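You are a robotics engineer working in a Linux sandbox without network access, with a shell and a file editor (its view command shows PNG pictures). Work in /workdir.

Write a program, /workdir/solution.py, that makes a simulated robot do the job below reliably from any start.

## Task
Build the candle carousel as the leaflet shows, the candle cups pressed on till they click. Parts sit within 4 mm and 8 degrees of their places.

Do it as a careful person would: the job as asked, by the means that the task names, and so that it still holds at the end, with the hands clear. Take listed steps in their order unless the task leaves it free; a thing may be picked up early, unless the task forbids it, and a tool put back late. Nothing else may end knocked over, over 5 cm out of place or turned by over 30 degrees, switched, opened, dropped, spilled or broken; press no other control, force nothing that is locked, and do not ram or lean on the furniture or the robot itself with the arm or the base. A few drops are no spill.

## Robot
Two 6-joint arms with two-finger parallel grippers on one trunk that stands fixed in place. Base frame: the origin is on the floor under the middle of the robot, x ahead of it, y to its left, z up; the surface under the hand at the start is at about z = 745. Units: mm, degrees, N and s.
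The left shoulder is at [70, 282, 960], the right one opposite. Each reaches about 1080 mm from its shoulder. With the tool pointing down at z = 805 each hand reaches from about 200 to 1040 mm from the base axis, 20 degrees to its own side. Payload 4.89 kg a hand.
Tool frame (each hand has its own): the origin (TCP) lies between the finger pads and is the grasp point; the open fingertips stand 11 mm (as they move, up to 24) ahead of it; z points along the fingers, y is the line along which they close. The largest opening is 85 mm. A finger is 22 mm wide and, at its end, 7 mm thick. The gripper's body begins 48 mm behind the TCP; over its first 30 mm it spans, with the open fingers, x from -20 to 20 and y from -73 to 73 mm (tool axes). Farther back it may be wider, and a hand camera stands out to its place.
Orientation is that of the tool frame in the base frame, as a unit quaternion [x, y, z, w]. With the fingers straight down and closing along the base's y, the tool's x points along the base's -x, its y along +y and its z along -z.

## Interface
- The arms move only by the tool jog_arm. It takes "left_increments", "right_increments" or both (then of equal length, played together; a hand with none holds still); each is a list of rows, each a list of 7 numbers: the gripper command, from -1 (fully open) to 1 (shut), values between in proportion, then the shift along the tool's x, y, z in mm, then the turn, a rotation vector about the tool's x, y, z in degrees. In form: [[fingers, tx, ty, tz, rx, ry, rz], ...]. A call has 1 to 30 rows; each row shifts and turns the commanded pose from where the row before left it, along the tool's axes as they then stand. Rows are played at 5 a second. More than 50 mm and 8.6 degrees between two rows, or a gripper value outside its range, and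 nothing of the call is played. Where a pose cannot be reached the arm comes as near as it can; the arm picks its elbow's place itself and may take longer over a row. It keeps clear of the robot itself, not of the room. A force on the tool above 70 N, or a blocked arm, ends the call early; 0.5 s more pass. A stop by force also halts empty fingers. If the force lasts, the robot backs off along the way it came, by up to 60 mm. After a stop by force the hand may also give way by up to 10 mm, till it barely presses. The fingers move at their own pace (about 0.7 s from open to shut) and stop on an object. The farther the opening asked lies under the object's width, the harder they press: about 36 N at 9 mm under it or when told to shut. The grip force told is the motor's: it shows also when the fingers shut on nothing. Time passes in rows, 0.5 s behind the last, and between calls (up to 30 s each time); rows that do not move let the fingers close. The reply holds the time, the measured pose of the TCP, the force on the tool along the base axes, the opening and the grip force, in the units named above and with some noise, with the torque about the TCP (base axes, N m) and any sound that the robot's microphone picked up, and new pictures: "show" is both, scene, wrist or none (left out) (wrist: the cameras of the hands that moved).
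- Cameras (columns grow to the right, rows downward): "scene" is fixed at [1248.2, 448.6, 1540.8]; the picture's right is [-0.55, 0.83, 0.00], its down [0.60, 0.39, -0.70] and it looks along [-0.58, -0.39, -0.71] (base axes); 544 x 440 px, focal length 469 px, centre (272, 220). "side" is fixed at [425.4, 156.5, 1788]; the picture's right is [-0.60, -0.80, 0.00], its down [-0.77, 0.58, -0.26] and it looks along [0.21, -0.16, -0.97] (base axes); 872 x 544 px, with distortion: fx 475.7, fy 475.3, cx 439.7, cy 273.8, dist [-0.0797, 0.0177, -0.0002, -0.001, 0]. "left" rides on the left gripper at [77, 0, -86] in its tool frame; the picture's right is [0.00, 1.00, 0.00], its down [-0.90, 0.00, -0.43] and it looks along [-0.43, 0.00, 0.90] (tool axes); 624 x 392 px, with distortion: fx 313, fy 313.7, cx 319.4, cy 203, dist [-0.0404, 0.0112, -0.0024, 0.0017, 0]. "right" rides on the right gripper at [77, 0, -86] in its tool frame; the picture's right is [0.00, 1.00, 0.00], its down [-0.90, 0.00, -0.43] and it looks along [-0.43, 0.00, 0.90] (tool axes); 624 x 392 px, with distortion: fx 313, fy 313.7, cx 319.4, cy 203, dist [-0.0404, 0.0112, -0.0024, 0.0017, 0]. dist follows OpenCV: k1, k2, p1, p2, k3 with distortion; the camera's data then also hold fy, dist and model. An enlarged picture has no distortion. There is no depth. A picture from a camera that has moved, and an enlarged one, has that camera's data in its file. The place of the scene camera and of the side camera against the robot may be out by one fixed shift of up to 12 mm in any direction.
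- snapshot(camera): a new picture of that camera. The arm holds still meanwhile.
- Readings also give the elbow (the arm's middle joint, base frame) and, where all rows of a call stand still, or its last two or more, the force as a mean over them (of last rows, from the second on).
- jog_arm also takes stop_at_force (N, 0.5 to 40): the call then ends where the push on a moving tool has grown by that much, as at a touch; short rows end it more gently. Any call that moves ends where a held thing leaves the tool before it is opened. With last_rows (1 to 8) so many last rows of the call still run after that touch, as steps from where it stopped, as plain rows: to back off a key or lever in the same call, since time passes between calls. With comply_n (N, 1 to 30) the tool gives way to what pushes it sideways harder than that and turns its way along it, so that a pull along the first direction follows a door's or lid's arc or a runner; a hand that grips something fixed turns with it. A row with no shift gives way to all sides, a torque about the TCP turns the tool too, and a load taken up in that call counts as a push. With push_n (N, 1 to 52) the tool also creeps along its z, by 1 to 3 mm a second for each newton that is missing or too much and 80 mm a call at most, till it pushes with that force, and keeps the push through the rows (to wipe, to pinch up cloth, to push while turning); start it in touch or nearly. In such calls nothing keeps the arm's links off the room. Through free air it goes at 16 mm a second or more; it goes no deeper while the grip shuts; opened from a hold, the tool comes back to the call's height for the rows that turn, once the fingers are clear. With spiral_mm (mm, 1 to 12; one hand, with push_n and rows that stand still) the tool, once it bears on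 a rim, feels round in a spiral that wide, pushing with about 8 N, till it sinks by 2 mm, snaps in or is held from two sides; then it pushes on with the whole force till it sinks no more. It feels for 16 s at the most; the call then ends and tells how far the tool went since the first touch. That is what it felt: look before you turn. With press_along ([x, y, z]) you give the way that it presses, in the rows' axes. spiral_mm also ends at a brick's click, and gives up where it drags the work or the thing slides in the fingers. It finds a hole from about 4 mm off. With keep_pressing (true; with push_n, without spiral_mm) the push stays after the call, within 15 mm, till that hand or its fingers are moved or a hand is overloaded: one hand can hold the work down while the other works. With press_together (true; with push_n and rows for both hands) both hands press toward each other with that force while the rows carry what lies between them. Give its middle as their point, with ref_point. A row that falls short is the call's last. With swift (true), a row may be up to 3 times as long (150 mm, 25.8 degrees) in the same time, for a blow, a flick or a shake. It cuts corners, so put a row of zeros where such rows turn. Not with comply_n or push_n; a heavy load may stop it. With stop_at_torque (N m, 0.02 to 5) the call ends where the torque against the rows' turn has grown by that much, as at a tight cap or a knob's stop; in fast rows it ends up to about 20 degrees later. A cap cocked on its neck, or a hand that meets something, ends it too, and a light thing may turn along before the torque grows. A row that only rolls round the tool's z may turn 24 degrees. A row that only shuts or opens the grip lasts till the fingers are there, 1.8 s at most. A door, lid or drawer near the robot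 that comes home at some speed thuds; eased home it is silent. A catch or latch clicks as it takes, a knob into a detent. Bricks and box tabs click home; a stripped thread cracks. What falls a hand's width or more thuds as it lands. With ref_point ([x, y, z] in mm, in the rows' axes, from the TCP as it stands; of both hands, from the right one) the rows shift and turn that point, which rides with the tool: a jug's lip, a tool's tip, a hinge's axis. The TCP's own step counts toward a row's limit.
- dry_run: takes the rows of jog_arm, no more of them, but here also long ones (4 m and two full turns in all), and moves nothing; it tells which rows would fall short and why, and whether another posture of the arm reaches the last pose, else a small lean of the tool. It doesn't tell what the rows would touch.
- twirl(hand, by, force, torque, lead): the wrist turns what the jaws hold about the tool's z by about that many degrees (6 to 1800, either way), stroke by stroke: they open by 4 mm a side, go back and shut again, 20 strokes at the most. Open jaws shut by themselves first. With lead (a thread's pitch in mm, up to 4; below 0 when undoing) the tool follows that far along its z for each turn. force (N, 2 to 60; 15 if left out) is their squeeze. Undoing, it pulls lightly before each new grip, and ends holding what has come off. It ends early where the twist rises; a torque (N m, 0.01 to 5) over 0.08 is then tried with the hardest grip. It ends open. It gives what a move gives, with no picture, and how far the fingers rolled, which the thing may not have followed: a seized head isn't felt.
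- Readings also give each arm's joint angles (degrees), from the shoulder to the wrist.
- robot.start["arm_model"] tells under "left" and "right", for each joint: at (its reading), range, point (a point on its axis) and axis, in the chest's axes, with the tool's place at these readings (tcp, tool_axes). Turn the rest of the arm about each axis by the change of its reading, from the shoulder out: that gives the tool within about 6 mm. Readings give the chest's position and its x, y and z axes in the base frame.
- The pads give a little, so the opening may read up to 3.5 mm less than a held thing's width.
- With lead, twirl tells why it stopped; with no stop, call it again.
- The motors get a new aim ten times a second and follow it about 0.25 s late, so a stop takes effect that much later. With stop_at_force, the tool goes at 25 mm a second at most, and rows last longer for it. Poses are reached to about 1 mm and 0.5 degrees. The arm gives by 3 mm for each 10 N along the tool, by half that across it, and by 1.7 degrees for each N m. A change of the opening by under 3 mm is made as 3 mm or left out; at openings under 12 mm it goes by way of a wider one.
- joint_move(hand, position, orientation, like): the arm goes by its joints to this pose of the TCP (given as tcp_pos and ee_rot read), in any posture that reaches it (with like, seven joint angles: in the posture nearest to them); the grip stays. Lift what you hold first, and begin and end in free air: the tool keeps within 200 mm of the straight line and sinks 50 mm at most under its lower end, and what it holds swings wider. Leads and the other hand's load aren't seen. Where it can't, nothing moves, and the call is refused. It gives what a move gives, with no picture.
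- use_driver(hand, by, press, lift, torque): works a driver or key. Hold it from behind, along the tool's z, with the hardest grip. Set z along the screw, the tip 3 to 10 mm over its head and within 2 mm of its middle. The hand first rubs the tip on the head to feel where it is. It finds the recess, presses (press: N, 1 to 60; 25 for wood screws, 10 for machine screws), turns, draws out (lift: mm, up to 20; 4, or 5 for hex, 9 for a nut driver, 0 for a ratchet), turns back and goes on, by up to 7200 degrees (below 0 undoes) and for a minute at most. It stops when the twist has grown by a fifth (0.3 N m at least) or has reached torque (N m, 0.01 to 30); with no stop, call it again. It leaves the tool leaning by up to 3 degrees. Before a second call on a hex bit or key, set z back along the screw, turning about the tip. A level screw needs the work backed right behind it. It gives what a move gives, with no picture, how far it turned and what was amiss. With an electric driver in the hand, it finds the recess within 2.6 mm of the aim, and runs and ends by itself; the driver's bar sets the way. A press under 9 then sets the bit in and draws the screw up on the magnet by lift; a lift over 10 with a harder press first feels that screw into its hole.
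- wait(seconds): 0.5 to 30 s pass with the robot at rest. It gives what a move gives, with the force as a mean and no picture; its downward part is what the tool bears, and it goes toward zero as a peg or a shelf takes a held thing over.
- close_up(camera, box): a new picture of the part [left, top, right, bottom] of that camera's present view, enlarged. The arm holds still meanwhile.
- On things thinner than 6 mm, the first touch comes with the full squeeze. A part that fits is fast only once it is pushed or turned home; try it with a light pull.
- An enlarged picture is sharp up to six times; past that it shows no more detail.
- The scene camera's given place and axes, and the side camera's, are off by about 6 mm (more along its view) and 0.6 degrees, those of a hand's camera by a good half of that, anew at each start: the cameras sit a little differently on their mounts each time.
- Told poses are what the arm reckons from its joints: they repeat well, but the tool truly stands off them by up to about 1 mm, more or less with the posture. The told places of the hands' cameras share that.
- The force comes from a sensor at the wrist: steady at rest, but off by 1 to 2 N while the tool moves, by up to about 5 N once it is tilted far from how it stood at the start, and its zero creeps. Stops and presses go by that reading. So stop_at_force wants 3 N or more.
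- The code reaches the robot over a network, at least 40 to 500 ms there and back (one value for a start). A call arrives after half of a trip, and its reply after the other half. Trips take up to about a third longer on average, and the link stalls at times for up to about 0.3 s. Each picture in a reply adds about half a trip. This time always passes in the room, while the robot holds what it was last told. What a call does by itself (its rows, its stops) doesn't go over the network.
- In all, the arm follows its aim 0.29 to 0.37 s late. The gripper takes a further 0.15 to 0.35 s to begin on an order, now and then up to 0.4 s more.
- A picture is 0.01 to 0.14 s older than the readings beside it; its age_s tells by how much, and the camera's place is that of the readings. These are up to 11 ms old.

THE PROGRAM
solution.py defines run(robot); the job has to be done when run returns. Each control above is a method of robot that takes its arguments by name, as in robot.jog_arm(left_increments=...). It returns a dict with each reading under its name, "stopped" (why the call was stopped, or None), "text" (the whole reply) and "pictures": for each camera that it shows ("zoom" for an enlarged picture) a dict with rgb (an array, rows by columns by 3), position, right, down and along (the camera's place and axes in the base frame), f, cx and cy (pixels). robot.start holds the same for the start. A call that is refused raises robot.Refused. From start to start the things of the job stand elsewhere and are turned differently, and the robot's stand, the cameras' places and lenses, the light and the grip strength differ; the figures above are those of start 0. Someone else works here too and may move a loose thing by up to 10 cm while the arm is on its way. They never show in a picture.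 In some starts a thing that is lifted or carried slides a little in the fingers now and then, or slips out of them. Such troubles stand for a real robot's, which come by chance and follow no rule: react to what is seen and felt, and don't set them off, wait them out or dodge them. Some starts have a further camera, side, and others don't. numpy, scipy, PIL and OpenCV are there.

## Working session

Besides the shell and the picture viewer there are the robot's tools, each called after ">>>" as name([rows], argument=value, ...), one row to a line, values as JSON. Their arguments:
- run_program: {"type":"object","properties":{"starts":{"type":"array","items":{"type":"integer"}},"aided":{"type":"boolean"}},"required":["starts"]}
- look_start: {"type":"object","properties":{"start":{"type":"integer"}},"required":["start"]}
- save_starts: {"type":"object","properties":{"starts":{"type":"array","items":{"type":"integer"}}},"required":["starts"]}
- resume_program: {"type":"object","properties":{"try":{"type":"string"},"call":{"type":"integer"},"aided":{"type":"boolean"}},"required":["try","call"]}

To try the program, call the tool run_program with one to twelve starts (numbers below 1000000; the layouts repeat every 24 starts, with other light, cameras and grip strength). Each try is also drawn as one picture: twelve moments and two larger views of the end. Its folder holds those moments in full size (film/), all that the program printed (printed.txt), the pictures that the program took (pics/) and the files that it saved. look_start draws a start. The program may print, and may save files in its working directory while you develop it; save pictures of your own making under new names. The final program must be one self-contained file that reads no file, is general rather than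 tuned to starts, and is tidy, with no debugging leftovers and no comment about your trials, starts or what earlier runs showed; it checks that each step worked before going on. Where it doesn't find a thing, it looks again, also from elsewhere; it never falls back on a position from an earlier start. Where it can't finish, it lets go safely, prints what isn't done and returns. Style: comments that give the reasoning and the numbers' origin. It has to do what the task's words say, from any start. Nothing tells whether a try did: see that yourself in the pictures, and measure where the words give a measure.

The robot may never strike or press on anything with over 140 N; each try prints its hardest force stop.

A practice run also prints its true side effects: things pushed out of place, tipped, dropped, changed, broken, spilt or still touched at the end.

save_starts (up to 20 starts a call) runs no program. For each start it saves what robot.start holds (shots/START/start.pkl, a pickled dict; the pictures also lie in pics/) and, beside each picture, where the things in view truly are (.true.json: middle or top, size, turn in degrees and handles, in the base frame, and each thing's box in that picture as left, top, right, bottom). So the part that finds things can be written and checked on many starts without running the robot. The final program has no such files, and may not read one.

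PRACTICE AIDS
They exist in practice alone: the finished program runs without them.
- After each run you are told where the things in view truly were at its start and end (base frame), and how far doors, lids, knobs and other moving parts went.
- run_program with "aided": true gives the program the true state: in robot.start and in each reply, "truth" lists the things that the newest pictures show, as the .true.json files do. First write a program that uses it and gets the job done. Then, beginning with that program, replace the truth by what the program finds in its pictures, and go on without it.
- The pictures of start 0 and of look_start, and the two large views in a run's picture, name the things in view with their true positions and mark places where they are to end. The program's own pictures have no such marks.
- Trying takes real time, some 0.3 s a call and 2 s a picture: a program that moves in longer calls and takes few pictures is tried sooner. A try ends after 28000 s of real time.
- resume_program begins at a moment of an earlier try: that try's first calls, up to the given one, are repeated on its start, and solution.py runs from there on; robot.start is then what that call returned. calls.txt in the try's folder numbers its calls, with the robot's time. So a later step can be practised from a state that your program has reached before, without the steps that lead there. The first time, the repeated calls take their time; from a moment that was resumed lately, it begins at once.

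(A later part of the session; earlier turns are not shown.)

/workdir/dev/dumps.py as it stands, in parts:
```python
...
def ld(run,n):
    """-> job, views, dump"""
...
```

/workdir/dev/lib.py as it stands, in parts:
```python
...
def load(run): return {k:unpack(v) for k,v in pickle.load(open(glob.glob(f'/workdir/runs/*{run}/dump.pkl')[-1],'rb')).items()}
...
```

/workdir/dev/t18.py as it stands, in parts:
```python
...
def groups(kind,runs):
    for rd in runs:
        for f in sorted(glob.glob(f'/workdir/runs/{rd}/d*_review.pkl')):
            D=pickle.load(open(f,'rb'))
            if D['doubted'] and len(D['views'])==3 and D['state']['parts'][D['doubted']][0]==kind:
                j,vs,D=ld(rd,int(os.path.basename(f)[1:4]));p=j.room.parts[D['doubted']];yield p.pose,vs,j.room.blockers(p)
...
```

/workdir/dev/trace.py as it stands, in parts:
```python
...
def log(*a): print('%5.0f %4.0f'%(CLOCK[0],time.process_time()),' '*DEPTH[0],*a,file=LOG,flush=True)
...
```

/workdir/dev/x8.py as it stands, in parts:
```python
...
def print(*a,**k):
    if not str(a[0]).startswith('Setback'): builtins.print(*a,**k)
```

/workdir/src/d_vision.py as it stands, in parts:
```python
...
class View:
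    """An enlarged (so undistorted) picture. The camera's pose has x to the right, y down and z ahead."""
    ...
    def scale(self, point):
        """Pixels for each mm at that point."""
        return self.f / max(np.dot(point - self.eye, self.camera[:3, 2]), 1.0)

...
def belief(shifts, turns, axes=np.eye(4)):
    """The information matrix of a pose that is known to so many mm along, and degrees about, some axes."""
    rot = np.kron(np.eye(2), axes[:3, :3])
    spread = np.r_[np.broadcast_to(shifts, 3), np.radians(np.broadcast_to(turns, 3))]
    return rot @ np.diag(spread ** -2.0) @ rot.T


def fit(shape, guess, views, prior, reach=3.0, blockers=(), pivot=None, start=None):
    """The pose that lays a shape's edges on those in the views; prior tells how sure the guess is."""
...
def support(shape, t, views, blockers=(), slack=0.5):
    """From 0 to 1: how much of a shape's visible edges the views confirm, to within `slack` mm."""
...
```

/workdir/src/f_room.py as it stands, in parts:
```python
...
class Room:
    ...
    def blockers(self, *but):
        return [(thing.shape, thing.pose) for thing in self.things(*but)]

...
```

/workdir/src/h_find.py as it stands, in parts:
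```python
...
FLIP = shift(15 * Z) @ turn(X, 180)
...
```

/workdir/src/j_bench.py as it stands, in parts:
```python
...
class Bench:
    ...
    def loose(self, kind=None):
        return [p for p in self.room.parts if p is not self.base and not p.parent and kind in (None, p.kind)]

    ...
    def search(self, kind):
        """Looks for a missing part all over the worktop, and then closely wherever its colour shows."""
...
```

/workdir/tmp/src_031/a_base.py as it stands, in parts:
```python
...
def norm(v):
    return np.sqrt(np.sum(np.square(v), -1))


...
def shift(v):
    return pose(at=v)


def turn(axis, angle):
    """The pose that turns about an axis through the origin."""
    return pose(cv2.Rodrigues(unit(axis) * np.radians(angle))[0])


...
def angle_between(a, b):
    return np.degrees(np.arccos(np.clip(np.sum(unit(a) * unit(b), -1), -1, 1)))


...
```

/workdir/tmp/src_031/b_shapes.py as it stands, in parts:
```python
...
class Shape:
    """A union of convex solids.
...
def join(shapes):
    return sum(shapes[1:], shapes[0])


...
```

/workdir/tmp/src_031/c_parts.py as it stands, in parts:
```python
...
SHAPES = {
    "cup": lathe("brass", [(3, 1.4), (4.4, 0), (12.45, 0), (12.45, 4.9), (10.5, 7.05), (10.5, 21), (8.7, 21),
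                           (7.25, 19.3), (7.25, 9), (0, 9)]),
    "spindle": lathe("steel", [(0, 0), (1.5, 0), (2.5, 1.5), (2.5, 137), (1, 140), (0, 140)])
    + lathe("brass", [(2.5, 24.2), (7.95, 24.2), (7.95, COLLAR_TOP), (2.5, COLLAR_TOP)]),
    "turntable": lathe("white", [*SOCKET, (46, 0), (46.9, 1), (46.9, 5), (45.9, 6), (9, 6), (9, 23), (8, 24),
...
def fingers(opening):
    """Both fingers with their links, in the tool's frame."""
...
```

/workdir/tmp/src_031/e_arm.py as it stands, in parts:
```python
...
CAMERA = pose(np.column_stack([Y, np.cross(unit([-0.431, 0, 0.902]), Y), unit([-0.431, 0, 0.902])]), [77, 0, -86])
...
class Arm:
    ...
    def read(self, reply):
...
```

```bash
cd /workdir; sed -n 140,247p src/e_arm.py; cat src/f_room.py
```

```text
        self.read(start)
        self.aim, self.doubt = self.at, np.ones(2)
        self.asked = self.opening
        self.held = None  # the thing in the fingers, and its pose in the tool's frame
        self.grasp = None  # the grasp that it was taken with
        self.narrowest = 0.0  # Shut farther than this, the fingers no longer have that grasp.
        self.rest = self.at  # where the tool waits while the other arm is at work
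        self.balked = []  # tool poses that it has failed to get to
        self.berth = 0.0  # further room to leave round the links, once they have met something
        self.way_out = None  # while the hand is in among things: the pose in free air that it can go straight to

    def read(self, reply):
        def value(key):
            return np.array(reply[f"{self.name}_{key}"], float)
        self.at = pose(Rotation.from_quat(value("ee_rot")).as_matrix(), value("tcp_pos") + self.bias)
        self.force = value("force")
        self.opening = float(value("grip_width"))
        self.stopped = reply.get("stopped")
        self.text = reply.get("text", "")

    def jog(self, path, opening=None, **options):
        """Plays a list of tool poses, one to a row. Tells whether the tool got to the end."""
        if opening is not None:
            self.asked = opening
        grip = float(np.clip(1 - self.asked / 42.5, -1, 1))
        for first in range(0, len(path), 30):
            poses = [self.aim, *path[first:first + 30]]
            steps = [inv(a) @ b for a, b in zip(poses, poses[1:])]
            rows = [[grip, *s[:3, 3].tolist(), *np.degrees(rotvec(s)).tolist()] for s in steps]
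            self.read(self.robot.jog_arm(**{f"{self.name}_increments": rows}, **options))
            self.track(poses[0], poses[-1])
            if self.held and ("left the tool" in self.text or self.opening < self.narrowest):
                self.slipped()
            if self.stopped and "blocked" in self.text:
                self.berth += 10
                raise Setback(f"the {self.name} arm has met something")
            if self.stopped or norm(offset(self.at, poses[-1])[:3]) > 8:
                return False
        return True

    def slipped(self):
        """Finds out whether the load has gone, or has only twisted in the fingers and needs a new grasp."""
        held, self.held = self.held, None
        self.grip(0)
        if self.opening < 1:
            raise Setback(f"a {held[0].kind} has slipped out of the fingers", self.at[:3, 3])
        self.held, self.narrowest, held[0].regrasp = held, 1.0, True
        raise Setback(f"a {held[0].kind} has twisted in the fingers")

    def track(self, begun, sent):
        """Keeps the pose that the robot is commanded to, from which the next rows count.

        The arm settles up to 0.5 mm and 0.25 degrees off that pose, so each reading is only
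        averaged in. After a touch the robot keeps to the rows' line; after any other stop it starts
        anew from the measured pose.
        """
        run = sent[:3, 3] - begun[:3, 3]
        if self.stopped and "row's line" in self.text:
            sent = shift(np.dot(self.at[:3, 3] - sent[:3, 3], unit(run)) * unit(run)) @ sent
            self.doubt[1] += np.degrees(norm(offset(sent, begun)[3:])) ** 2  # The turn was cut short too.
        elif self.stopped or "out of reach" in self.text:
            self.aim, self.doubt = self.at, np.array([0.3, 0.3])
            return
        # Variances in units of a reading's own. A doubt about the axes grows into one about the place.
        self.doubt += [0.05 + self.doubt[1] * (norm(run) / 100) ** 2, 0.02]
        gain = self.doubt / (self.doubt + 1)
        self.aim, self.doubt = nudged(sent, offset(self.at, sent) * np.repeat(gain, 3), sent[:3, 3]), gain

    def go(self, goal, step=40.0, **options):
        return self.jog(between(self.aim, goal, step), **options)

    def creep(self, goal, force=8.0, step=5.0):
        """A slow move that ends at a touch. Tells whether the tool got to the goal."""
        return self.go(goal, step, stop_at_force=force)

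    def withdraw(self):
        """Leaves a tight place the way that was found to be free."""
        goal, self.way_out = self.way_out, None
        if goal is not None and not (self.creep(goal, 15) or self.creep(goal, 25)):
            self.way_out = goal
            raise Setback("the hand is caught on its way out")

    def grip(self, opening):
        """Opens or shuts the fingers and waits for them."""
        self.jog([self.aim] * 3, opening)

    def shyness(self, tools):
        """The cost of going for poses that are much like failed ones. After three failures they are given up."""
        failures = np.zeros(len(tools))
        for t in self.balked:
            failures += norm(move_each(tools, PALM.corners) - move(t, PALM.corners)).max(1) < 60
        return np.where(failures < 3, failures ** 2, np.inf)

    def camera(self, tool):
        return tool @ CAMERA @ self.mount

    def look(self, points=None):
        """A picture of these points, or of all that the camera sees."""
        width, height = self.lens["rgb"].shape[1::-1]
        area = [0, 0, width, height] if points is None else zoom_box(self.camera(self.at), self.lens, points)
        picture = self.robot.close_up(camera=self.name, box=area)["pictures"]["zoom"]
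        view = View({**picture, "position": picture["position"] + self.bias}, self.mount)
        view.tool = view.told @ inv(CAMERA)  # told with more digits than the tool's own reading
        view.tint = self.tint
        view.blockers = [(fingers(round(self.opening)), view.tool)]
        if self.held:
            view.blockers.append((self.held[0].shape, view.tool @ self.held[1]))
        return view


# ---------------------------------------------------------------------------------------------
# What is where, and how an arm gets about between it.
# ---------------------------------------------------------------------------------------------

MARGIN = 10.0  # free space round the hand on its travels; it cuts corners a little
TIGHTEST = 1.5  # the least gap on slow moves: places are known to about 1 mm
GROUND_GRACE = 1.5  # A fingertip that brushes the mat upsets nothing, so gaps to the ground count as this much wider.


class Thing:
    """A part or a fixture. A part in the carousel has a parent, and rides with it."""

    def __init__(self, kind, shape, t):
        self.kind, self.shape, self.pose = kind, shape, t
        self.parent = self.seat = None
        self.tries = 0
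        self.regrasp = False  # whether, once in a hand, it is to be put down again for a better grasp

    @property
    def centre(self):
        return move(self.pose, self.shape.middle)

    def outline(self, margin=0.0):
        """A few points round the thing, for a camera to aim at."""
        points = self.shape.corners[::len(self.shape.corners) // 40 + 1]
        return move(self.pose, points + margin * unit(points - self.shape.middle))

    def touches(self, other):
        """A loose part counts from 5 mm off, as it does no harm to brush it in passing."""
        gap = 5 if other.kind in KIT and not other.parent else 2
        return self.shape.nearest(move(inv(self.pose) @ other.pose, other.shape.points)[None], gap)[0] < gap

    def rides_on(self, other):
        return self.parent is not None and (self.parent is other or self.parent.rides_on(other))


class Room:
    def __init__(self, arms, mat):
        self.arms = arms
        self.base = Thing("base", BASE, mat @ BASE_ON_MAT)
        self.parts = [self.base]  # and the parts that are known, but for one in a hand
        self.ghosts = []  # parts that were not found where they had been
        # Until they have been looked at, the leaflet may be anywhere behind the mat, and the 140 mm spindle anywhere.
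        self.leaflet = box("white", (160, 600), (-500, 500), (-10, 330), 100).placed(mat)
        self.clutter = 160.0
        self.lay_out(mat)

    def lay_out(self, mat):
        self.mat = mat
        self.fixtures = [Thing("fixture", shape, mat @ t) for shape, t in FIXTURES]
        self.ground = (MAT + TABLE).placed(mat)
        self.walls = WALLS.placed(mat)

    def things(self, *but):
        return [thing for thing in self.fixtures + self.parts if thing not in but]

    def blockers(self, *but):
        return [(thing.shape, thing.pose) for thing in self.things(*but)]

    def strike(self, part):
        """Takes a part as missing. It may only have been overlooked, so travel still goes round its place."""
        self.parts.remove(part)
        self.ghosts.append(part)

    def set_pose(self, thing, t):
        change = t @ inv(thing.pose)
        for other in self.parts:
            if other is thing or other.rides_on(thing):
                other.pose = change @ other.pose

    def floor(self, points):
        """The height of the base, the mat or the table under each point."""
        local = move(inv(self.mat), points)
        on_mat = np.all(np.abs(local[..., :2]) <= MAT.high[:2], -1)
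        return self.mat[2, 3] - MAT_THICKNESS * ~on_mat + BASE_TOP * (self.from_axis(points) < 86)

    def from_edge(self, points):
        """How far these points lie behind the table's front edge."""
        return move(inv(self.mat), points)[..., 0] - TABLE.low[0]

    def from_axis(self, points):
        """How far these points lie from the carousel's axis."""
        return norm((points - self.base.centre)[..., :2])

    def exposure(self, points):
        """From 0 to about 1, the harm of a fall from these points: off the table, or into the carousel."""
        scatter = 90 + 0.5 * (points[..., 2] - self.mat[2, 3])
        return (np.maximum(1 - self.from_edge(points) / scatter, 0)
                + 0.35 * np.clip((150 - self.from_axis(points)) / 60, 0, 1))

    def elbow_room(self, arm, tools):
        """Quick test of many tool poses: the free space between the arm's links and walls, table and leaflet."""
        q, balls = arm.kin.solve(tools)
        good = arm.kin.usable(q)
        gaps = np.full(len(tools), -99.0)
        found = [shape.nearest(balls[good], 2 * BALL) for shape in (self.walls, self.ground, self.leaflet)]
        gaps[good] = np.min(found, 0) - BALL - arm.berth
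        return gaps

    def above_clutter(self, tools, opening, held=None):
        """Whether hand and load pass over any loose part, even one that has been moved since it was seen."""
        points = gripper(round(opening)).corners
        if held:
            points = np.vstack([points, move(held[1], held[0].shape.corners)])
        return (points @ tools[:, 2, :3].T + tools[:, 2, 3]).min(0) >= self.mat[2, 3] + self.clutter

    def gaps(self, arm, tools, opening, held=None, things=None, touching=()):
        """The free space round arm, hand and load at each tool pose, up to 15 mm; -99 if out of reach.

        things: on a slow move, what to keep clear of. The load may then touch the leaflet and those in `touching`.
        """
        cap = 15.0
        gaps = self.elbow_room(arm, tools)
        good = gaps > -99
        if not good.any():
            return gaps
        tools = tools[good]
        hand = gripper(round(opening))
        outline = move_each(tools, np.vstack([hand.points[::3], hand.corners]))
        balls = arm.kin.solve(tools)[1]
        found = [gaps[good], self.ground.nearest(outline, cap) + GROUND_GRACE]
        found += [shape.nearest(outline, cap) for shape in (self.walls, self.leaflet)]
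        if held and things is None:
            found.append(self.leaflet.nearest(move_each(tools @ held[1], held[0].shape.corners), cap) + MARGIN / 2)
        for other in self.arms:
            if other is not arm:  # Even if it is out now, it will have drawn back by then.
                theirs = np.vstack([other.kin.solve(other.rest[None])[1][0], move(other.rest, hand.corners)])
                mine = np.concatenate([balls, move_each(tools, hand.corners)], 1)
                found.append(norm(mine[:, :, None] - theirs).min((1, 2)) - 2 * BALL - MARGIN)
        back = inv(tools)
        for thing in self.things() + self.ghosts if things is None else things:
            size, centre = thing.shape.radius + cap, thing.centre
            if norm(balls - centre).min() < size + BALL:
                found.append(thing.shape.nearest(move(inv(thing.pose), balls), cap + BALL) - BALL)
            bodies = [(hand, back)]
            if held and thing not in touching:
                bodies.append((held[0].shape, inv(held[1]) @ back))
            for body, frames in bodies:
                near = body.nearest(move_each(frames, centre[None]), size) < size
                if near.any():
                    found.append(np.full(len(tools), cap))
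                    found[-1][near] = body.nearest(move_each(frames[near] @ thing.pose, thing.shape.points), cap)
        gaps[good] = np.min(found, 0)
        return gaps

    def shaft(self, arm, tool, way, opening, things, held=None, touching=(), least=TIGHTEST):
        """The straight move from a tool pose into free air, and the tightest gap on it (-99 if under `least`)."""
        moves = np.r_[0, 3, 6, np.arange(10, 220, 10)][:, None] * way
        tools = np.array([shift(m) @ tool for m in moves])
        high = self.above_clutter(tools, opening, held)
        tightest, further = np.inf, [*touching, *self.ghosts]  # Only the end has to be clear of these too.
        for first, last in ((0, 4), (4, 11), (11, 17), (17, len(moves))):
            for k, gap in enumerate(self.gaps(arm, tools[first:last], opening, held, things, touching), first):
                tightest = min(tightest, gap)
                if tightest < least:
                    return moves[k], -99.0
                if high[k] and gap >= MARGIN and self.gaps(arm, tools[k:k + 1], opening, held, further)[0] >= MARGIN:
                    return moves[k], tightest
        return moves[-1], -99.0

    def free_leg(self, arm, a, b):
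        """Rows for a straight move through free air, or None. Near a low or tight end, the way may be so too."""
        path = np.array([a, *arm.kin.glide(a, b)])
        low = ~self.above_clutter(path, arm.opening, arm.held)
        if np.any(low & (norm(path[:, :2, 3] - a[:2, 3]) > 30) & (norm(path[:, :2, 3] - b[:2, 3]) > 30)):
            return None
        for measure in (lambda: self.elbow_room(arm, path), lambda: self.gaps(arm, path, arm.opening, arm.held)):
            gaps = measure()
            rising, sinking = (np.cumprod(g < MARGIN - 1).astype(bool) & (g >= max(g[0], -20) - 1)
                               for g in (gaps, gaps[::-1]))
            if not np.all(((gaps >= MARGIN - 1) | rising | sinking[::-1])[2:]):
                return None
        return thinned(a, list(path[1:]), 30 if arm.held else 45)

    def route(self, arm, goal):
        """Rows that take the tool through free air to the goal, as directly as may be; None if there is no way.

        A detour has a corner near each end: higher up, drawn toward the shoulder, or farther from the walls.
        """
        def detours(t):
            back = unit((arm.kin.shoulder - t[:3, 3]) * [1, 1, 0])
            inward = -self.mat[:3, 1] * np.sign(move(inv(self.mat), t[:3, 3])[1])
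            lifts = max(arm.aim[2, 3], goal[2, 3]) - t[2, 3] + np.array([0, 30, 70, 120, 180, 260])
            moves = np.array(corners([0, *lifts], (0, 60, 200), (0, 60, 140))) @ [Z, back, inward]
            vias = np.array([shift(m) @ t for m in np.unique(moves, axis=0)])
            vias = vias[self.above_clutter(vias, arm.opening, arm.held) & (self.elbow_room(arm, vias) > MARGIN)]
            return vias[self.gaps(arm, vias, arm.opening, arm.held) >= MARGIN]

        if self.gaps(arm, goal[None], arm.opening, arm.held)[0] < 0:
            return None
        direct = self.free_leg(arm, arm.aim, goal)
        if direct:
            return direct
        firsts, lasts = detours(arm.aim), detours(goal)
        a, b = firsts[:, None, :3, 3], lasts[None, :, :3, 3]
        lengths = norm(a - arm.aim[:3, 3]) + norm(b - a) + norm(goal[:3, 3] - b)
        if arm.held:
            lengths += 300 * (self.exposure(a) + self.exposure(b))
        first_leg = functools.lru_cache(None)(lambda i: self.free_leg(arm, arm.aim, firsts[i]))
        last_leg = functools.lru_cache(None)(lambda k: self.free_leg(arm, lasts[k], goal))
        for _ in range(150):
            if not np.isfinite(lengths).any():
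                break
            i, k = np.unravel_index(lengths.argmin(), lengths.shape)
            if not first_leg(i):
                lengths[i] = np.inf
            elif not last_leg(k):
                lengths[:, k] = np.inf
            elif middle := self.free_leg(arm, firsts[i], lasts[k]):
                return first_leg(i) + middle + last_leg(k)
            else:  # Ways close to a blocked one are likely to be blocked too.
                lengths += 50 * (norm(a - a[i]) < 50) + 50 * (norm(b - b[:, k]) < 50)
                lengths[i, k] = np.inf
        return None

    def outlooks(self, arm, points, turns, count, but=(), distances=(150, 190, 240, 300, 380)):
        """Up to `count` tool poses from which the hand camera sees these points well, from different sides.

        turns: the tool's orientations to choose from, the favourite first.
        but: the things that the points belong to.
        """
        centre, points = (points.min(0) + points.max(0)) / 2, points[::len(points) // 100 + 1]
        lens, camera = arm.lens, CAMERA @ arm.mount
        rays = unit(corners(np.linspace(-0.6, 0.6, 5), np.linspace(-0.45, 0.45, 5), [1]))
        spots = move(camera, np.concatenate([d * rays for d in distances]))
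        tools = np.array([pose(r[:3, :3], centre - r[:3, :3] @ spot) for r in turns for spot in spots])
        merit = -np.repeat(np.minimum(np.arange(len(turns)), 1) * 0.5, len(spots)) - arm.shyness(tools)
        if arm.held:
            merit -= 2.5 * self.exposure(tools[:, :3, 3])
        good = self.above_clutter(tools, arm.opening, arm.held) & (self.elbow_room(arm, tools) > MARGIN)
        tools, merit = tools[good], merit[good]
        if not len(tools):
            return []
        local = move_each(inv(tools), points).reshape(-1, 3)
        q = move(inv(camera), local)
        seen = np.all(np.abs(q[:, :2]) < q[:, 2:] * np.array(lens["rgb"].shape[1::-1]) * 0.46 / lens["f"], 1)
        load = [(arm.held[0].shape, arm.held[1])] if arm.held else []
        for shape, t in [(fingers(round(arm.opening)), np.eye(4)), *load]:
            seen[seen] = ~shape.hides(move(inv(t), local[seen]), move(inv(t), camera[:3, 3]), 2)
        eyes = (tools @ camera)[:, :3, 3]
        seen = seen.reshape(len(tools), -1)
        merit += 2 * seen.mean(1) - norm(eyes - centre) / 400
        merit[seen.mean(1) < 0.4] = -np.inf
        chosen, checked, blockers = [], np.zeros(len(tools), bool), self.blockers(*but)
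        while len(chosen) < count and np.isfinite(merit).any():
            angles = [angle_between(eyes - centre, eyes[k] - centre) for k in chosen]
            apart = np.min([np.full(len(eyes), 35.0), *angles], 0)
            merit[apart < 10] = -np.inf
            order = [k for k in np.argsort(-merit - apart / 35) if np.isfinite(merit[k])]
            if order and checked[order[0]]:
                chosen.append(order[0])
                continue
            some = [k for k in order if not checked[k]][:8]  # The slow tests are run on the best few alone.
            checked[some] = True
            for k, gap in zip(some, self.gaps(arm, tools[some], arm.opening, arm.held)):
                merit[k] -= np.inf if gap < MARGIN else 2 * np.mean(seen[k] & hidden(points, eyes[k], blockers))
        return [tools[k] for k in chosen]
```

```bash
cd /workdir/dev; export OMP_NUM_THREADS=1 OPENBLAS_NUM_THREADS=1; cat > t64.py <<'E'
# wick up against wick down, in the views that verified each candle, in the reviews and in the holds
from dumps import *
import re,json
FL=shift(55*Z)@turn(X,180)
C=SHAPES['candle']
ENDS=Shape(C.solids,C.coats,C.edges[(C.edges[:,2]>43)|(C.edges[:,2]<12)],C.skin,C.paint)
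def pic(rd,k):
    f=sorted(glob.glob(rd+'/pics/*_zoom.png'),key=lambda s:int(os.path.basename(s).split('_')[0]))[k]
    return {**json.load(open(f[:-3]+'json')),'rgb':cv2.imread(f)[...,::-1].copy()}
def mk(p,a,opening):
    v=View({**p,'position':np.array(p['position'])+a.bias},a.mount);v.tool=v.told@inv(CAMERA);v.tint=a.tint;v.blockers=[(fingers(round(opening)),v.tool)];return v
def both(t,views,known):
    ts=[fit(C,g,views,belief(1,2),1.5,known) for g in (t,t@FL)]
    return ts,[support(C,t,views,known) for t in ts],[support(ENDS,t,views,known) for t in ts]
def verify_sets(rd):
    L=open(rd+'/log.txt').read().split('\n');calls=[l.split() for l in open(rd+'/calls.txt')]
    cu=[int(c[0]) for c in calls if c[-1]=='close_up']
    for i,l in enumerate(L):
        m=re.search(r'verified candle\[\s*(-?\d+)\s+(-?\d+)\s+(-?\d+)',l);n=re.search(r'> fetch \w+ d(\d+) call (\d+)',L[i+1]) if m else None
        if n:
            j,_,D=ld(os.path.basename(rd),int(n.group(1)));c=np.array(m.groups(),float)
            p=min(j.room.parts,key=lambda p:norm(p.centre-c)+99*(p.kind!='candle'))
            ks=[k for k,x in enumerate(cu) if x<=int(n.group(2))][-2:]
            yield j,p,[mk(pic(rd,k),j.active,j.active.opening) for k in ks]
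if __name__=='__main__':
  for rd in sorted(sum((glob.glob(f'/workdir/runs/{r}_*') for r in sys.argv[1:]),[])):
    out=[]
    for j,p,views in verify_sets(rd):
        ts,s,e=both(p.pose,views,j.room.blockers(p));out.append('%.2f/%.2f e %.2f/%.2f'%(*s,*e))
    print(os.path.basename(rd),' | '.join(out),flush=True)
E
python3 t64.py 029 030 031
```

```text
029_start312 0.86/0.67 e 0.77/0.38 | 0.88/0.61 e 0.81/0.29 | 0.87/0.64 e 0.78/0.35
029_start316 0.88/0.67 e 0.79/0.40 | 0.90/0.67 e 0.83/0.40 | 0.86/0.65 e 0.76/0.37
029_start320 0.84/0.64 e 0.73/0.34 | 0.83/0.58 e 0.72/0.24 | 0.83/0.63 e 0.71/0.33
029_start323 0.81/0.66 e 0.69/0.37 | 0.86/0.62 e 0.77/0.31 | 0.91/0.67 e 0.85/0.38
029_start325 0.87/0.65 e 0.79/0.36 | 0.86/0.61 e 0.77/0.28 | 0.84/0.63 e 0.73/0.33
029_start328 0.90/0.64 e 0.84/0.35 | 0.84/0.58 e 0.74/0.24 | 0.90/0.68 e 0.84/0.41
029_start330 0.86/0.68 e 0.76/0.41 | 0.83/0.62 e 0.72/0.30 | 0.90/0.67 e 0.83/0.40
029_start331 0.85/0.64 e 0.75/0.36 | 0.88/0.59 e 0.80/0.26 | 0.87/0.65 e 0.79/0.35
029_start334 0.83/0.62 e 0.71/0.29 | 0.84/0.56 e 0.74/0.21 | 0.84/0.63 e 0.73/0.33
029_start335 0.86/0.58 e 0.76/0.24 | 0.84/0.61 e 0.73/0.30 | 0.85/0.69 e 0.75/0.40
030_start313 0.83/0.66 e 0.73/0.36 | 0.87/0.61 e 0.78/0.28 | 0.85/0.68 e 0.76/0.42
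030_start314 0.85/0.64 e 0.75/0.35 | 0.87/0.61 e 0.78/0.28 | 0.83/0.62 e 0.73/0.30
030_start315 0.84/0.63 e 0.74/0.32 | 0.85/0.61 e 0.76/0.27 | 0.81/0.63 e 0.69/0.33
030_start317 0.86/0.59 e 0.77/0.25 | 0.86/0.63 e 0.77/0.34 | 0.84/0.69 e 0.74/0.43
030_start318 0.88/0.65 e 0.79/0.35 | 0.83/0.69 e 0.72/0.42 | 0.86/0.61 e 0.77/0.28
030_start319 0.82/0.61 e 0.70/0.28 | 0.84/0.60 e 0.72/0.28 | 0.85/0.66 e 0.75/0.38
030_start321 0.84/0.64 e 0.74/0.35 | 0.87/0.60 e 0.78/0.27 | 0.85/0.66 e 0.76/0.37
030_start322 0.87/0.65 e 0.79/0.36 | 0.86/0.59 e 0.76/0.27 | 0.58/0.91 e 0.29/0.85
030_start324 0.85/0.66 e 0.75/0.37 | 0.85/0.64 e 0.75/0.35 | 0.84/0.70 e 0.73/0.44
030_start326 0.89/0.63 e 0.82/0.31 | 0.83/0.66 e 0.72/0.35 | 0.87/0.58 e 0.78/0.23
031_start1344 0.85/0.65 e 0.76/0.35 | 0.87/0.56 e 0.80/0.22 | 0.87/0.64 e 0.78/0.34
031_start1351 0.89/0.60 e 0.81/0.27 | 0.85/0.60 e 0.74/0.29 | 0.86/0.67 e 0.77/0.39
031_start1353 0.73/0.53 e 0.58/0.20 | 0.84/0.59 e 0.72/0.27 | 0.83/0.67 e 0.72/0.40
031_start1355 0.87/0.65 e 0.78/0.35 | 0.84/0.60 e 0.74/0.28 | 0.84/0.64 e 0.74/0.35
031_start1357 0.86/0.63 e 0.77/0.34 | 0.86/0.63 e 0.77/0.31 | 0.86/0.66 e 0.78/0.36
031_start1359 0.84/0.68 e 0.74/0.41 | 0.84/0.62 e 0.73/0.30 | 0.85/0.65 e 0.76/0.35
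031_start1360 0.86/0.60 e 0.76/0.27 | 0.86/0.61 e 0.76/0.30 | 0.91/0.66 e 0.85/0.37
031_start1361 0.83/0.63 e 0.72/0.33 | 0.82/0.63 e 0.71/0.31 | 0.90/0.65 e 0.83/0.36
031_start1364 0.82/0.63 e 0.71/0.32 | 0.83/0.59 e 0.72/0.25
031_start1365 0.88/0.59 e 0.80/0.25 | 0.85/0.63 e 0.74/0.33 | 0.85/0.60 e 0.75/0.28
```

```bash
cd /workdir/dev; export OMP_NUM_THREADS=1 OPENBLAS_NUM_THREADS=1; cat > t65.py <<'E'
from t64 import *
V=SHAPES['vane']
mode=sys.argv[1]
for rd in sorted(sum((glob.glob(f'/workdir/runs/{r}_*') for r in sys.argv[2:]),[])):
    out=[];name=os.path.basename(rd);L=open(rd+'/log.txt').read().split('\n');kind=None
    calls=[l.split() for l in open(rd+'/calls.txt')];cu=[int(c[0]) for c in calls if c[-1]=='close_up']
    for i,l in enumerate(L):
        m=re.search(r'> fetch (\w+)',l)
        if m: kind=m.group(1)
        m=re.search(r' hold .* d(\d+)',l)
        if mode=='hold' and m and kind=='candle':
            j,v,D=ld(name,int(m.group(1)));a=j.active;v[0].blockers=[(fingers(round(a.opening)-2),v[0].tool)]
            ts,s,e=both(v[0].tool@a.held[1],v,());out.append('%+.2f'%(s[0]-s[1]))
        m=re.search(r'verified vane\[\s*(-?\d+)\s+(-?\d+)\s+(-?\d+)',l);n=re.search(r'> fetch \w+ d(\d+) call (\d+)',L[i+1]) if m else None
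        if mode=='vane' and n:
            j,_,D=ld(name,int(n.group(1)));c=np.array(m.groups(),float)
            p=min(j.room.parts,key=lambda p:norm(p.centre-c)+99*(p.kind!='vane'))
            ks=[k for k,x in enumerate(cu) if x<=int(n.group(2))][-2:]
            views=[mk(pic(rd,k),j.active,j.active.opening) for k in ks];known=j.room.blockers(p)
            t=fit(V,p.pose,views,belief(3,8),2,known)
            s=[support(V,fit(V,g,views,belief(1,2),1.2,known),views,known,.25) for g in (t,t@FLIP)]
            out.append('%+.2f(%.1f)'%(s[0]-s[1],min(v.scale(p.centre) for v in views)))
    print(name,' '.join(out),flush=True)
E
(python3 t65.py hold 029 030 031 > /tmp/o1 2>&1 &) ; python3 t65.py vane 029 030 031; cat /tmp/o1
```

```text
029_start312 +0.11(2.7) +0.10(3.6) +0.04(2.1) +0.12(3.9) +0.13(3.0) +0.12(3.8)
029_start316 +0.07(2.1) +0.09(2.6) +0.11(3.6) +0.12(3.5) +0.09(3.0) +0.09(3.5)
029_start320 +0.09(2.7) +0.05(2.1) +0.14(3.7) +0.11(2.9) +0.11(2.9) +0.11(3.7)
029_start323 +0.08(2.7) +0.11(3.7) +0.06(2.1) +0.14(3.8) +0.00(3.9) +0.10(2.9)
029_start325 +0.10(2.6) +0.10(3.6) +0.12(3.1) +0.07(2.1) +0.11(3.0) +0.12(3.1)
029_start328 +0.00(2.1) +0.09(2.8) +0.11(3.6) +0.14(3.2) +0.12(3.6) +0.11(3.0)
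029_start330 +0.06(2.1) +0.04(2.7) +0.12(3.9) +0.09(3.6) +0.13(3.9) +0.13(3.1)
029_start331 +0.10(2.7) +0.11(3.8) +0.12(2.9) +0.13(3.8) +0.09(2.9) +0.11(3.1)
029_start334 +0.07(2.1) +0.07(2.7) +0.10(3.9) +0.12(3.0) +0.12(3.9) +0.10(2.9)
029_start335 +0.08(2.1) +0.13(3.6) +0.01(2.7) +0.11(3.4) +0.12(2.9) +0.11(3.1)
030_start313 +0.06(2.1) +0.08(2.9) +0.11(2.9) +0.10(3.0) +0.13(3.8) +0.10(2.9)
030_start314 +0.07(2.1) +0.10(2.7) +0.10(3.0) +0.14(3.2) +0.15(3.6) +0.11(3.0)
030_start315 +0.10(2.7) +0.07(2.2) +0.09(3.6) +0.13(3.8) +0.09(3.0) +0.13(3.9)
030_start317 +0.10(2.7) +0.09(3.8) +0.04(2.1) +0.13(3.0) +0.13(3.9) +0.13(3.8)
030_start318 +0.08(2.9) +0.07(2.3) +0.10(2.9) +0.12(3.8) +0.11(3.5) +0.10(2.9)
030_start319 +0.06(2.7) +0.06(2.2) +0.14(3.6) +0.11(3.0) +0.10(3.8) +0.04(3.8)
030_start321 +0.10(3.9) +0.08(2.7) +0.08(2.1) +0.10(2.9) +0.10(3.0) +0.13(3.8)
030_start322 +0.09(2.7) +0.09(3.8) +0.12(3.0) +0.09(3.1) +0.10(3.0) +0.10(3.8)
030_start324 +0.08(2.1) +0.09(2.7) +0.14(3.6) +0.10(3.0) +0.13(3.8) +0.09(3.7)
030_start326 +0.09(2.7) +0.09(2.1) +0.10(3.6) +0.09(3.6) +0.11(3.6) +0.11(2.9)
031_start1344 +0.11(3.9) +0.10(2.7) +0.04(2.1) +0.14(3.7) +0.08(3.1) +0.13(3.8)
031_start1351 +0.11(2.8) +0.09(3.7) +0.04(2.1) +0.10(3.0) +0.08(3.7) +0.11(3.8)
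031_start1353 +0.09(3.6) +0.07(2.1) +0.09(2.7) +0.11(3.0) +0.10(2.9) +0.14(3.9)
031_start1355 +0.07(2.0) +0.09(2.9) +0.11(3.3) +0.11(2.9) +0.10(2.9) +0.13(3.8)
031_start1357 +0.11(3.1) +0.05(2.6) +0.10(3.6) +0.12(3.2) +0.13(3.0) +0.12(3.1)
031_start1359 +0.08(2.8) +0.07(2.2) +0.12(3.6) +0.11(3.9) +0.14(3.8) +0.11(3.0)
031_start1360 +0.07(2.1) +0.09(2.9) +0.12(3.6) +0.10(3.0) +0.12(3.6) +0.11(3.0)
031_start1361 +0.08(2.8) +0.07(2.2) +0.08(2.8) +0.13(3.0) +0.13(3.6) +0.09(2.9)
031_start1364 
031_start1365 +0.08(2.1) +0.08(3.0) +0.10(3.3) +0.12(3.0) +0.12(3.7) +0.09(3.0)
029_start312 +0.33 +0.44 +0.53 +0.50 +0.49 +0.43
029_start316 +0.46 +0.27 +0.50 +0.45 +0.50 +0.42
029_start320 +0.35 +0.45 +0.32 +0.27 +0.46 +0.39
029_start323 +0.42 +0.46 +0.40 +0.42 +0.49 +0.46
029_start325 +0.41 +0.45 +0.47 +0.43 +0.48 +0.40
029_start328 +0.52 +0.47 +0.33 +0.29 +0.50 +0.50
029_start330 +0.46 +0.38 +0.21 +0.26 +0.47 +0.40
029_start331 +0.49 +0.51 +0.23 +0.20 +0.27 +0.48
029_start334 +0.37 +0.48 +0.48 +0.39 +0.42 +0.46
029_start335 +0.46 +0.49 +0.44 +0.47 +0.52 +0.52 +0.56 +0.64
030_start313 +0.52 +0.37 +0.54 +0.52 +0.47 +0.38
030_start314 +0.48 +0.44 +0.47 +0.41 +0.54 +0.43
030_start315 +0.46 +0.43 +0.55 +0.63 +0.41 +0.34
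030_start317 +0.39 +0.40 +0.18 +0.18 +0.32 +0.28 +0.57 +0.55
030_start318 +0.60 +0.43 +0.47 +0.43 +0.60 +0.59
030_start319 +0.53 +0.44 +0.46 +0.42 +0.15 +0.13
030_start321 +0.51 +0.51 +0.58 +0.49 +0.51 +0.34
030_start322 +0.52 +0.51 +0.51 +0.63 -0.32 -0.33 -0.23
030_start324 +0.38 +0.46 +0.44 +0.35 +0.36 +0.40
030_start326 +0.56 +0.49 +0.48 +0.39 +0.46 +0.47
031_start1344 +0.38 +0.39 +0.53 +0.45 +0.57 +0.59
031_start1351 +0.54 +0.41 +0.51 +0.50 +0.12 +0.01
031_start1353 +0.52 +0.46 +0.49 +0.50 +0.47 +0.37
031_start1355 +0.27 +0.41 +0.38 +0.44 +0.54 +0.36
031_start1357 +0.38 +0.48 +0.44 +0.45 +0.43 +0.35
031_start1359 +0.44 +0.49 +0.44 +0.47 +0.49 +0.46
031_start1360 +0.55 +0.53 +0.56 +0.59 +0.48 +0.50
031_start1361 +0.47 +0.34 +0.52 +0.50 +0.59 +0.52
031_start1364 +0.50 +0.51 +0.52 +0.45
031_start1365 +0.58 +0.43 +0.40 +0.49 +0.39 +0.36 +0.67 +0.55
```

```bash
cd /workdir/dev; export OMP_NUM_THREADS=1 OPENBLAS_NUM_THREADS=1; cat > t66.py <<'E'
from t64 import *
FF={'vane':shift(15*Z)@turn(X,180),'candle':FL}
kindw=sys.argv[1];S=SHAPES[kindw]
for rd in sorted(sum((glob.glob(f'/workdir/runs/{r}_*') for r in sys.argv[2:]),[])):
    out=[];name=os.path.basename(rd);L=open(rd+'/log.txt').read().split('\n')
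    for i,l in enumerate(L):
        m=re.search(r'review d(\d+) ',l);n=re.search(r'(plan|PLAN) '+kindw+r'\[\s*(-?\d+)\s+(-?\d+)\s+(-?\d+)',L[i+1]) if m else None
        if n:
            j,views,D=ld(name,int(m.group(1)));c=np.array(n.groups()[1:],float)
            if not j.loose(kindw): continue
            p=min(j.loose(kindw),key=lambda p:norm(p.centre-c));known=j.room.blockers(*j.loose())
            t=fit(S,p.pose,views,belief(3,8),3,known)
            ts=sorted([fit(S,g,views,belief(1,2),1.2,known) for g in (t,t@FF[kindw])],key=lambda t:-t[2,2])
            s=[support(S,t,views,known,.25) for t in ts]
            out.append('%+.2f(%.1f-%.1f,t%.0f)'%(s[0]-s[1],min(v.scale(p.centre) for v in views),max(v.scale(p.centre) for v in views),angle_between(ts[0][:3,2],Z)))
    print(name[4:],' '.join(out),flush=True)
E
(python3 t66.py candle 029 030 031 > /tmp/o1 2>&1 &) ; python3 t66.py vane 029 030 031; cat /tmp/o1
```

```text
start312 +0.07(2.8-3.6,t3) +0.17(4.1-4.9,t28) -0.05(4.3-4.5,t31) -0.00(3.1-3.3,t77) +0.09(2.7-2.9,t9) +0.07(4.5-4.7,t27) +0.07(2.7-2.8,t27)
start316 +0.12(4.1-5.3,t27) +0.20(4.6-4.8,t30) +0.10(4.1-4.8,t27) +0.08(3.2-3.5,t27) +0.18(4.4-4.6,t29) +0.12(3.2-3.8,t28) +0.08(4.4-4.5,t27) +0.09(3.2-3.5,t26) +0.08(4.4-4.5,t27) +0.07(4.4-4.5,t27) +0.08(3.2-3.5,t25) +0.08(4.4-4.6,t26) +0.08(4.4-4.6,t26) +0.07(4.3-4.5,t26) +0.08(4.4-4.6,t27)
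start320 +0.08(2.8-4.0,t3) +0.10(3.0-3.5,t26) +0.12(3.9-4.0,t17) +0.11(4.6-4.7,t27) +0.13(3.2-3.8,t28) +0.14(3.0-5.0,t28)
start323 +0.08(2.8-3.3,t6) +0.17(4.2-4.3,t28) +0.12(3.2-3.2,t34) -0.01(4.2-4.4,t12) +0.12(4.2-5.3,t27) +0.03(2.7-2.9,t87) +0.01(3.5-3.6,t31) -0.04(3.3-3.9,t27) +0.00(3.8-4.3,t90) +0.10(2.7-2.9,t33)
start325 +0.07(4.1-4.8,t27) +0.10(2.6-3.6,t30) +0.06(2.8-3.1,t26) +0.24(4.2-4.6,t90) +0.05(3.3-3.4,t26) +0.07(3.4-3.6,t27) +0.14(3.1-5.1,t28) +0.07(3.2-3.8,t27)
start328 +0.07(3.0-5.1,t28) +0.08(4.1-4.8,t27) +0.09(3.2-3.3,t38) +0.08(2.8-2.9,t30) +0.03(4.1-4.4,t27) +0.12(4.1-4.7,t29)
start330 +0.11(2.9-3.7,t7) -0.18(4.2-4.8,t90) +0.08(3.3-3.8,t26) +0.11(4.3-4.4,t1) +0.16(3.4-3.4,t17) +0.06(4.1-4.7,t26) -0.02(4.3-4.6,t13) -0.18(4.2-5.0,t89) +0.01(2.8-3.2,t45)
start331 +0.10(2.8-3.1,t3) +0.10(2.7-2.9,t28) +0.09(3.9-5.4,t28) +0.11(2.7-2.8,t29) +0.18(4.4-4.5,t29) +0.24(4.3-4.4,t57) +0.09(4.6-4.7,t27)
start334 +0.13(3.9-4.5,t28) +0.13(3.3-3.7,t28) +0.06(4.3-4.6,t27) +0.20(4.3-4.6,t28) +0.09(2.7-2.9,t27) +0.14(3.1-3.6,t27)
start335 +0.10(2.8-3.2,t4) +0.13(2.8-3.8,t2) +0.12(3.9-4.0,t26) +0.07(4.2-4.6,t27) +0.08(3.0-3.3,t27) +0.29(4.3-4.4,t48) +0.01(4.2-4.5,t42) +0.07(4.3-4.7,t27) +0.08(4.3-4.7,t27)
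start313 +0.19(4.3-4.4,t55) +0.06(3.2-5.2,t27) +0.08(3.0-3.4,t27) +0.13(3.5-3.6,t27) +0.07(4.4-4.6,t27) +0.08(4.1-4.7,t27) -0.04(2.9-4.4,t13) +0.07(4.2-4.5,t24) +0.05(4.3-4.5,t25) +0.09(3.5-3.8,t27)
start314 +0.10(2.8-3.5,t2) +0.11(3.2-3.7,t28) +0.12(2.8-3.1,t28) +0.10(3.0-3.4,t4) +0.07(3.0-3.5,t4) +0.08(3.2-3.2,t26) +0.10(4.1-4.3,t30) +0.07(4.4-4.6,t26) +0.06(4.4-4.6,t27) +0.04(4.4-4.6,t26)
start315 +0.11(2.7-3.2,t28) +0.14(3.5-3.5,t29) +0.11(3.0-3.7,t15) +0.15(3.3-3.7,t21) +0.12(3.2-3.6,t28) +0.12(3.3-4.0,t34) -0.02(3.4-3.7,t19) +0.00(3.9-4.3,t90)
start317 +0.03(2.8-3.9,t4) +0.07(2.8-3.0,t26) +0.12(3.1-3.5,t28) +0.16(3.5-3.9,t28) +0.12(3.1-3.6,t28) +0.10(2.7-2.8,t28)
start318 +0.11(3.9-4.4,t24) +0.13(3.4-4.1,t29) +0.15(4.1-4.7,t28) +0.14(4.2-4.3,t27) -0.10(3.0-3.2,t90) +0.21(4.2-5.3,t90) +0.07(4.0-4.8,t33)
start319 +0.10(4.3-4.6,t27) +0.11(3.1-5.3,t32) +0.02(3.6-3.6,t6) +0.08(3.0-3.2,t28) +0.10(3.1-3.6,t28) +0.08(4.4-4.6,t27) +0.10(2.7-2.9,t28)
start321 +0.17(3.4-4.6,t17) +0.11(2.7-3.2,t28) +0.14(3.5-3.6,t29) +0.08(4.1-4.6,t26) +0.18(3.5-4.0,t31) +0.12(3.7-4.3,t28)
start322 +0.09(2.8-4.1,t4) +0.16(4.1-4.4,t3) +0.10(2.7-2.9,t29) +0.08(4.5-4.8,t27) +0.17(3.6-3.9,t29) +0.07(3.8-4.2,t25)
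start324 +0.11(3.2-3.7,t28) +0.14(4.3-4.6,t26) +0.09(2.7-2.8,t27) +0.13(3.3-4.4,t26) +0.15(3.0-3.6,t28) +0.09(2.6-2.8,t39) +0.08(2.8-3.0,t26)
start326 +0.11(3.0-3.2,t20) +0.07(3.7-4.6,t27) +0.04(3.5-4.0,t26) +0.09(2.9-3.0,t4) +0.12(4.1-4.8,t50) +0.08(3.3-3.4,t25) +0.07(3.4-3.5,t25)
start1344 +0.10(2.8-3.6,t4) +0.13(4.1-4.5,t29) -0.01(4.2-4.6,t29) +0.01(4.1-4.6,t33) +0.08(2.7-2.8,t8) +0.08(2.7-2.7,t27) +0.05(4.5-4.7,t28)
start1351 +0.08(4.3-4.4,t27) +0.07(3.0-3.0,t27) +0.08(3.1-5.3,t32) -0.00(3.5-3.5,t40) +0.17(3.1-4.2,t27) +0.07(4.4-4.7,t27) +0.07(2.7-3.2,t26)
start1353 +0.08(3.4-3.4,t16) +0.13(3.5-3.6,t29) +0.08(2.7-3.2,t28) +0.10(3.7-4.7,t26) +0.14(3.5-4.1,t31) +0.28(3.6-4.3,t28)
start1355 +0.05(2.8-3.4,t7) +0.16(4.1-4.2,t28) +0.11(3.2-3.3,t34) +0.09(4.2-5.3,t27) +0.10(2.7-2.9,t33) +0.20(2.7-2.9,t90) +0.01(2.8-2.9,t54)
start1357 +0.21(4.2-4.7,t90) +0.05(2.9-3.2,t38) +0.06(2.8-3.1,t25) +0.10(2.6-2.9,t28) +0.08(4.1-4.7,t27) +0.12(3.1-4.1,t27) +0.08(3.4-3.6,t27) +0.07(3.2-3.4,t27) +0.08(3.2-3.5,t27)
start1359 +0.14(4.4-4.6,t6) +0.17(4.5-4.7,t33) -0.00(4.1-4.8,t7) +0.13(3.8-3.9,t16) +0.11(2.9-3.3,t4) -0.15(2.8-2.8,t90) +0.03(4.4-4.4,t58) +0.23(3.8-4.3,t28)
start1360 +0.03(3.0-5.0,t29) +0.10(4.2-4.2,t27) +0.10(3.1-3.3,t39) +0.08(2.8-2.9,t30) +0.07(4.1-4.4,t27) +0.15(4.1-4.7,t29)
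start1361 +0.16(4.1-4.7,t28) +0.08(3.2-3.6,t28) +0.12(2.9-3.4,t27) +0.08(2.8-3.0,t27) +0.13(3.7-3.8,t29) -0.16(4.0-4.5,t90) +0.00(4.2-4.4,t58)
start1364 
start1365 +0.16(4.1-4.5,t8) +0.08(3.0-3.0,t28) +0.08(2.9-5.0,t28) +0.21(4.4-4.5,t32) +0.18(3.4-3.5,t66) +0.01(3.1-3.2,t46) +0.12(3.0-3.5,t28) +0.11(2.9-3.5,t28) +0.18(3.1-4.0,t28)
start312 +0.27(3.7-6.0,t0) +0.27(4.3-5.7,t0) +0.22(4.4-5.8,t0)
start316 +0.29(5.8-6.8,t0) +0.30(5.6-7.0,t0) +0.28(4.4-7.3,t0)
start320 +0.14(5.5-7.1,t0) +0.23(4.5-5.8,t0) +0.14(5.6-7.0,t1)
start323 +0.20(4.3-5.7,t0) +0.27(5.7-7.5,t0) +0.33(5.7-5.8,t0)
start325 +0.27(5.6-7.3,t0) +0.25(5.7-7.1,t0) +0.21(3.7-7.2,t0)
start328 +0.24(5.8-6.9,t0) +0.18(4.6-7.0,t0) +0.29(3.6-7.1,t0)
start330 +0.22(5.7-7.5,t0) +0.29(3.6-5.8,t0) +0.22(3.7-7.1,t0)
start331 +0.27(4.4-7.0,t0) +0.27(4.5-7.2,t0) +0.21(4.5-4.6,t0)
start334 +0.29(3.6-5.7,t0) +0.23(5.8-7.4,t0) +0.21(5.6-7.0,t0)
start335 +0.25(4.4-5.9,t0) +0.22(3.6-5.8,t0) -0.22(3.3-4.6,t90) +0.31(4.0-4.5,t90)
start313 +0.24(3.5-5.7,t0) +0.19(5.7-6.9,t0) +0.28(5.6-5.8,t0)
start314 +0.26(3.7-3.8,t0) +0.27(3.6-7.2,t0) +0.30(3.6-5.8,t0)
start315 +0.24(3.7-5.8,t0) +0.26(5.8-7.3,t0) +0.28(5.6-7.2,t0)
start317 +0.20(4.5-4.7,t0) +0.28(5.7-5.9,t0) -0.27(3.2-3.2,t89) -0.03(3.2-4.1,t90) +0.26(3.8-4.3,t89)
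start318 +0.29(3.7-7.2,t0) +0.25(5.9-7.4,t0) +0.25(4.5-7.0,t0)
start319 +0.30(4.5-7.3,t0) +0.21(4.5-7.1,t0) +0.21(3.2-3.3,t89)
start321 +0.31(5.8-7.2,t0) +0.22(3.6-7.3,t0) +0.27(5.6-5.7,t0)
start322 +0.24(5.7-7.1,t0) +0.30(5.9-7.0,t0) +0.26(3.2-4.0,t89)
start324 +0.24(3.6-5.7,t0) +0.27(3.5-5.8,t0) +0.26(3.7-5.9,t0)
start326 +0.29(3.7-5.9,t0) +0.29(3.7-5.8,t0) +0.29(3.7-5.9,t0)
start1344 +0.24(4.5-5.7,t0) +0.18(5.7-7.0,t0) +0.25(5.8-7.0,t0)
start1351 +0.29(3.6-7.4,t0) +0.28(4.6-7.2,t0) +0.22(3.3-4.8,t90)
start1353 +0.25(5.8-7.3,t0) +0.29(3.6-5.8,t0) +0.31(4.6-5.8,t0)
start1355 +0.28(5.7-5.9,t0) +0.27(4.5-7.4,t0) +0.25(4.6-5.9,t0)
start1357 +0.27(5.6-5.8,t0) +0.28(3.5-5.8,t0) +0.28(3.6-5.7,t0)
start1359 +0.25(3.5-6.9,t0) +0.29(5.8-6.9,t0) +0.22(3.8-7.6,t0)
start1360 +0.31(3.5-7.2,t0) +0.23(5.8-7.1,t0) +0.30(5.6-7.4,t0)
start1361 +0.24(4.5-7.4,t0) +0.26(3.7-5.8,t0) +0.25(3.7-5.8,t0)
start1364 +0.19(5.7-7.4,t0) +0.25(5.8-7.2,t0) +0.18(3.5-3.6,t76) +0.13(3.5-3.6,t76) -0.28(4.9-5.9,t90) -0.21(4.9-5.7,t90) +0.17(4.9-5.7,t89) +0.16(4.9-5.7,t89) +0.21(4.9-5.7,t90) +0.27(4.8-5.7,t90) +0.28(4.9-5.8,t90) -0.16(4.5-5.5,t89) -0.15(4.5-5.7,t89) -0.16(4.5-5.6,t89) +0.17(4.5-5.8,t89) +0.18(4.5-5.7,t90)
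start1365 +0.28(3.6-5.7,t0) +0.29(3.6-5.8,t0) +0.27(4.0-4.8,t90) +0.15(3.9-4.9,t90)
```

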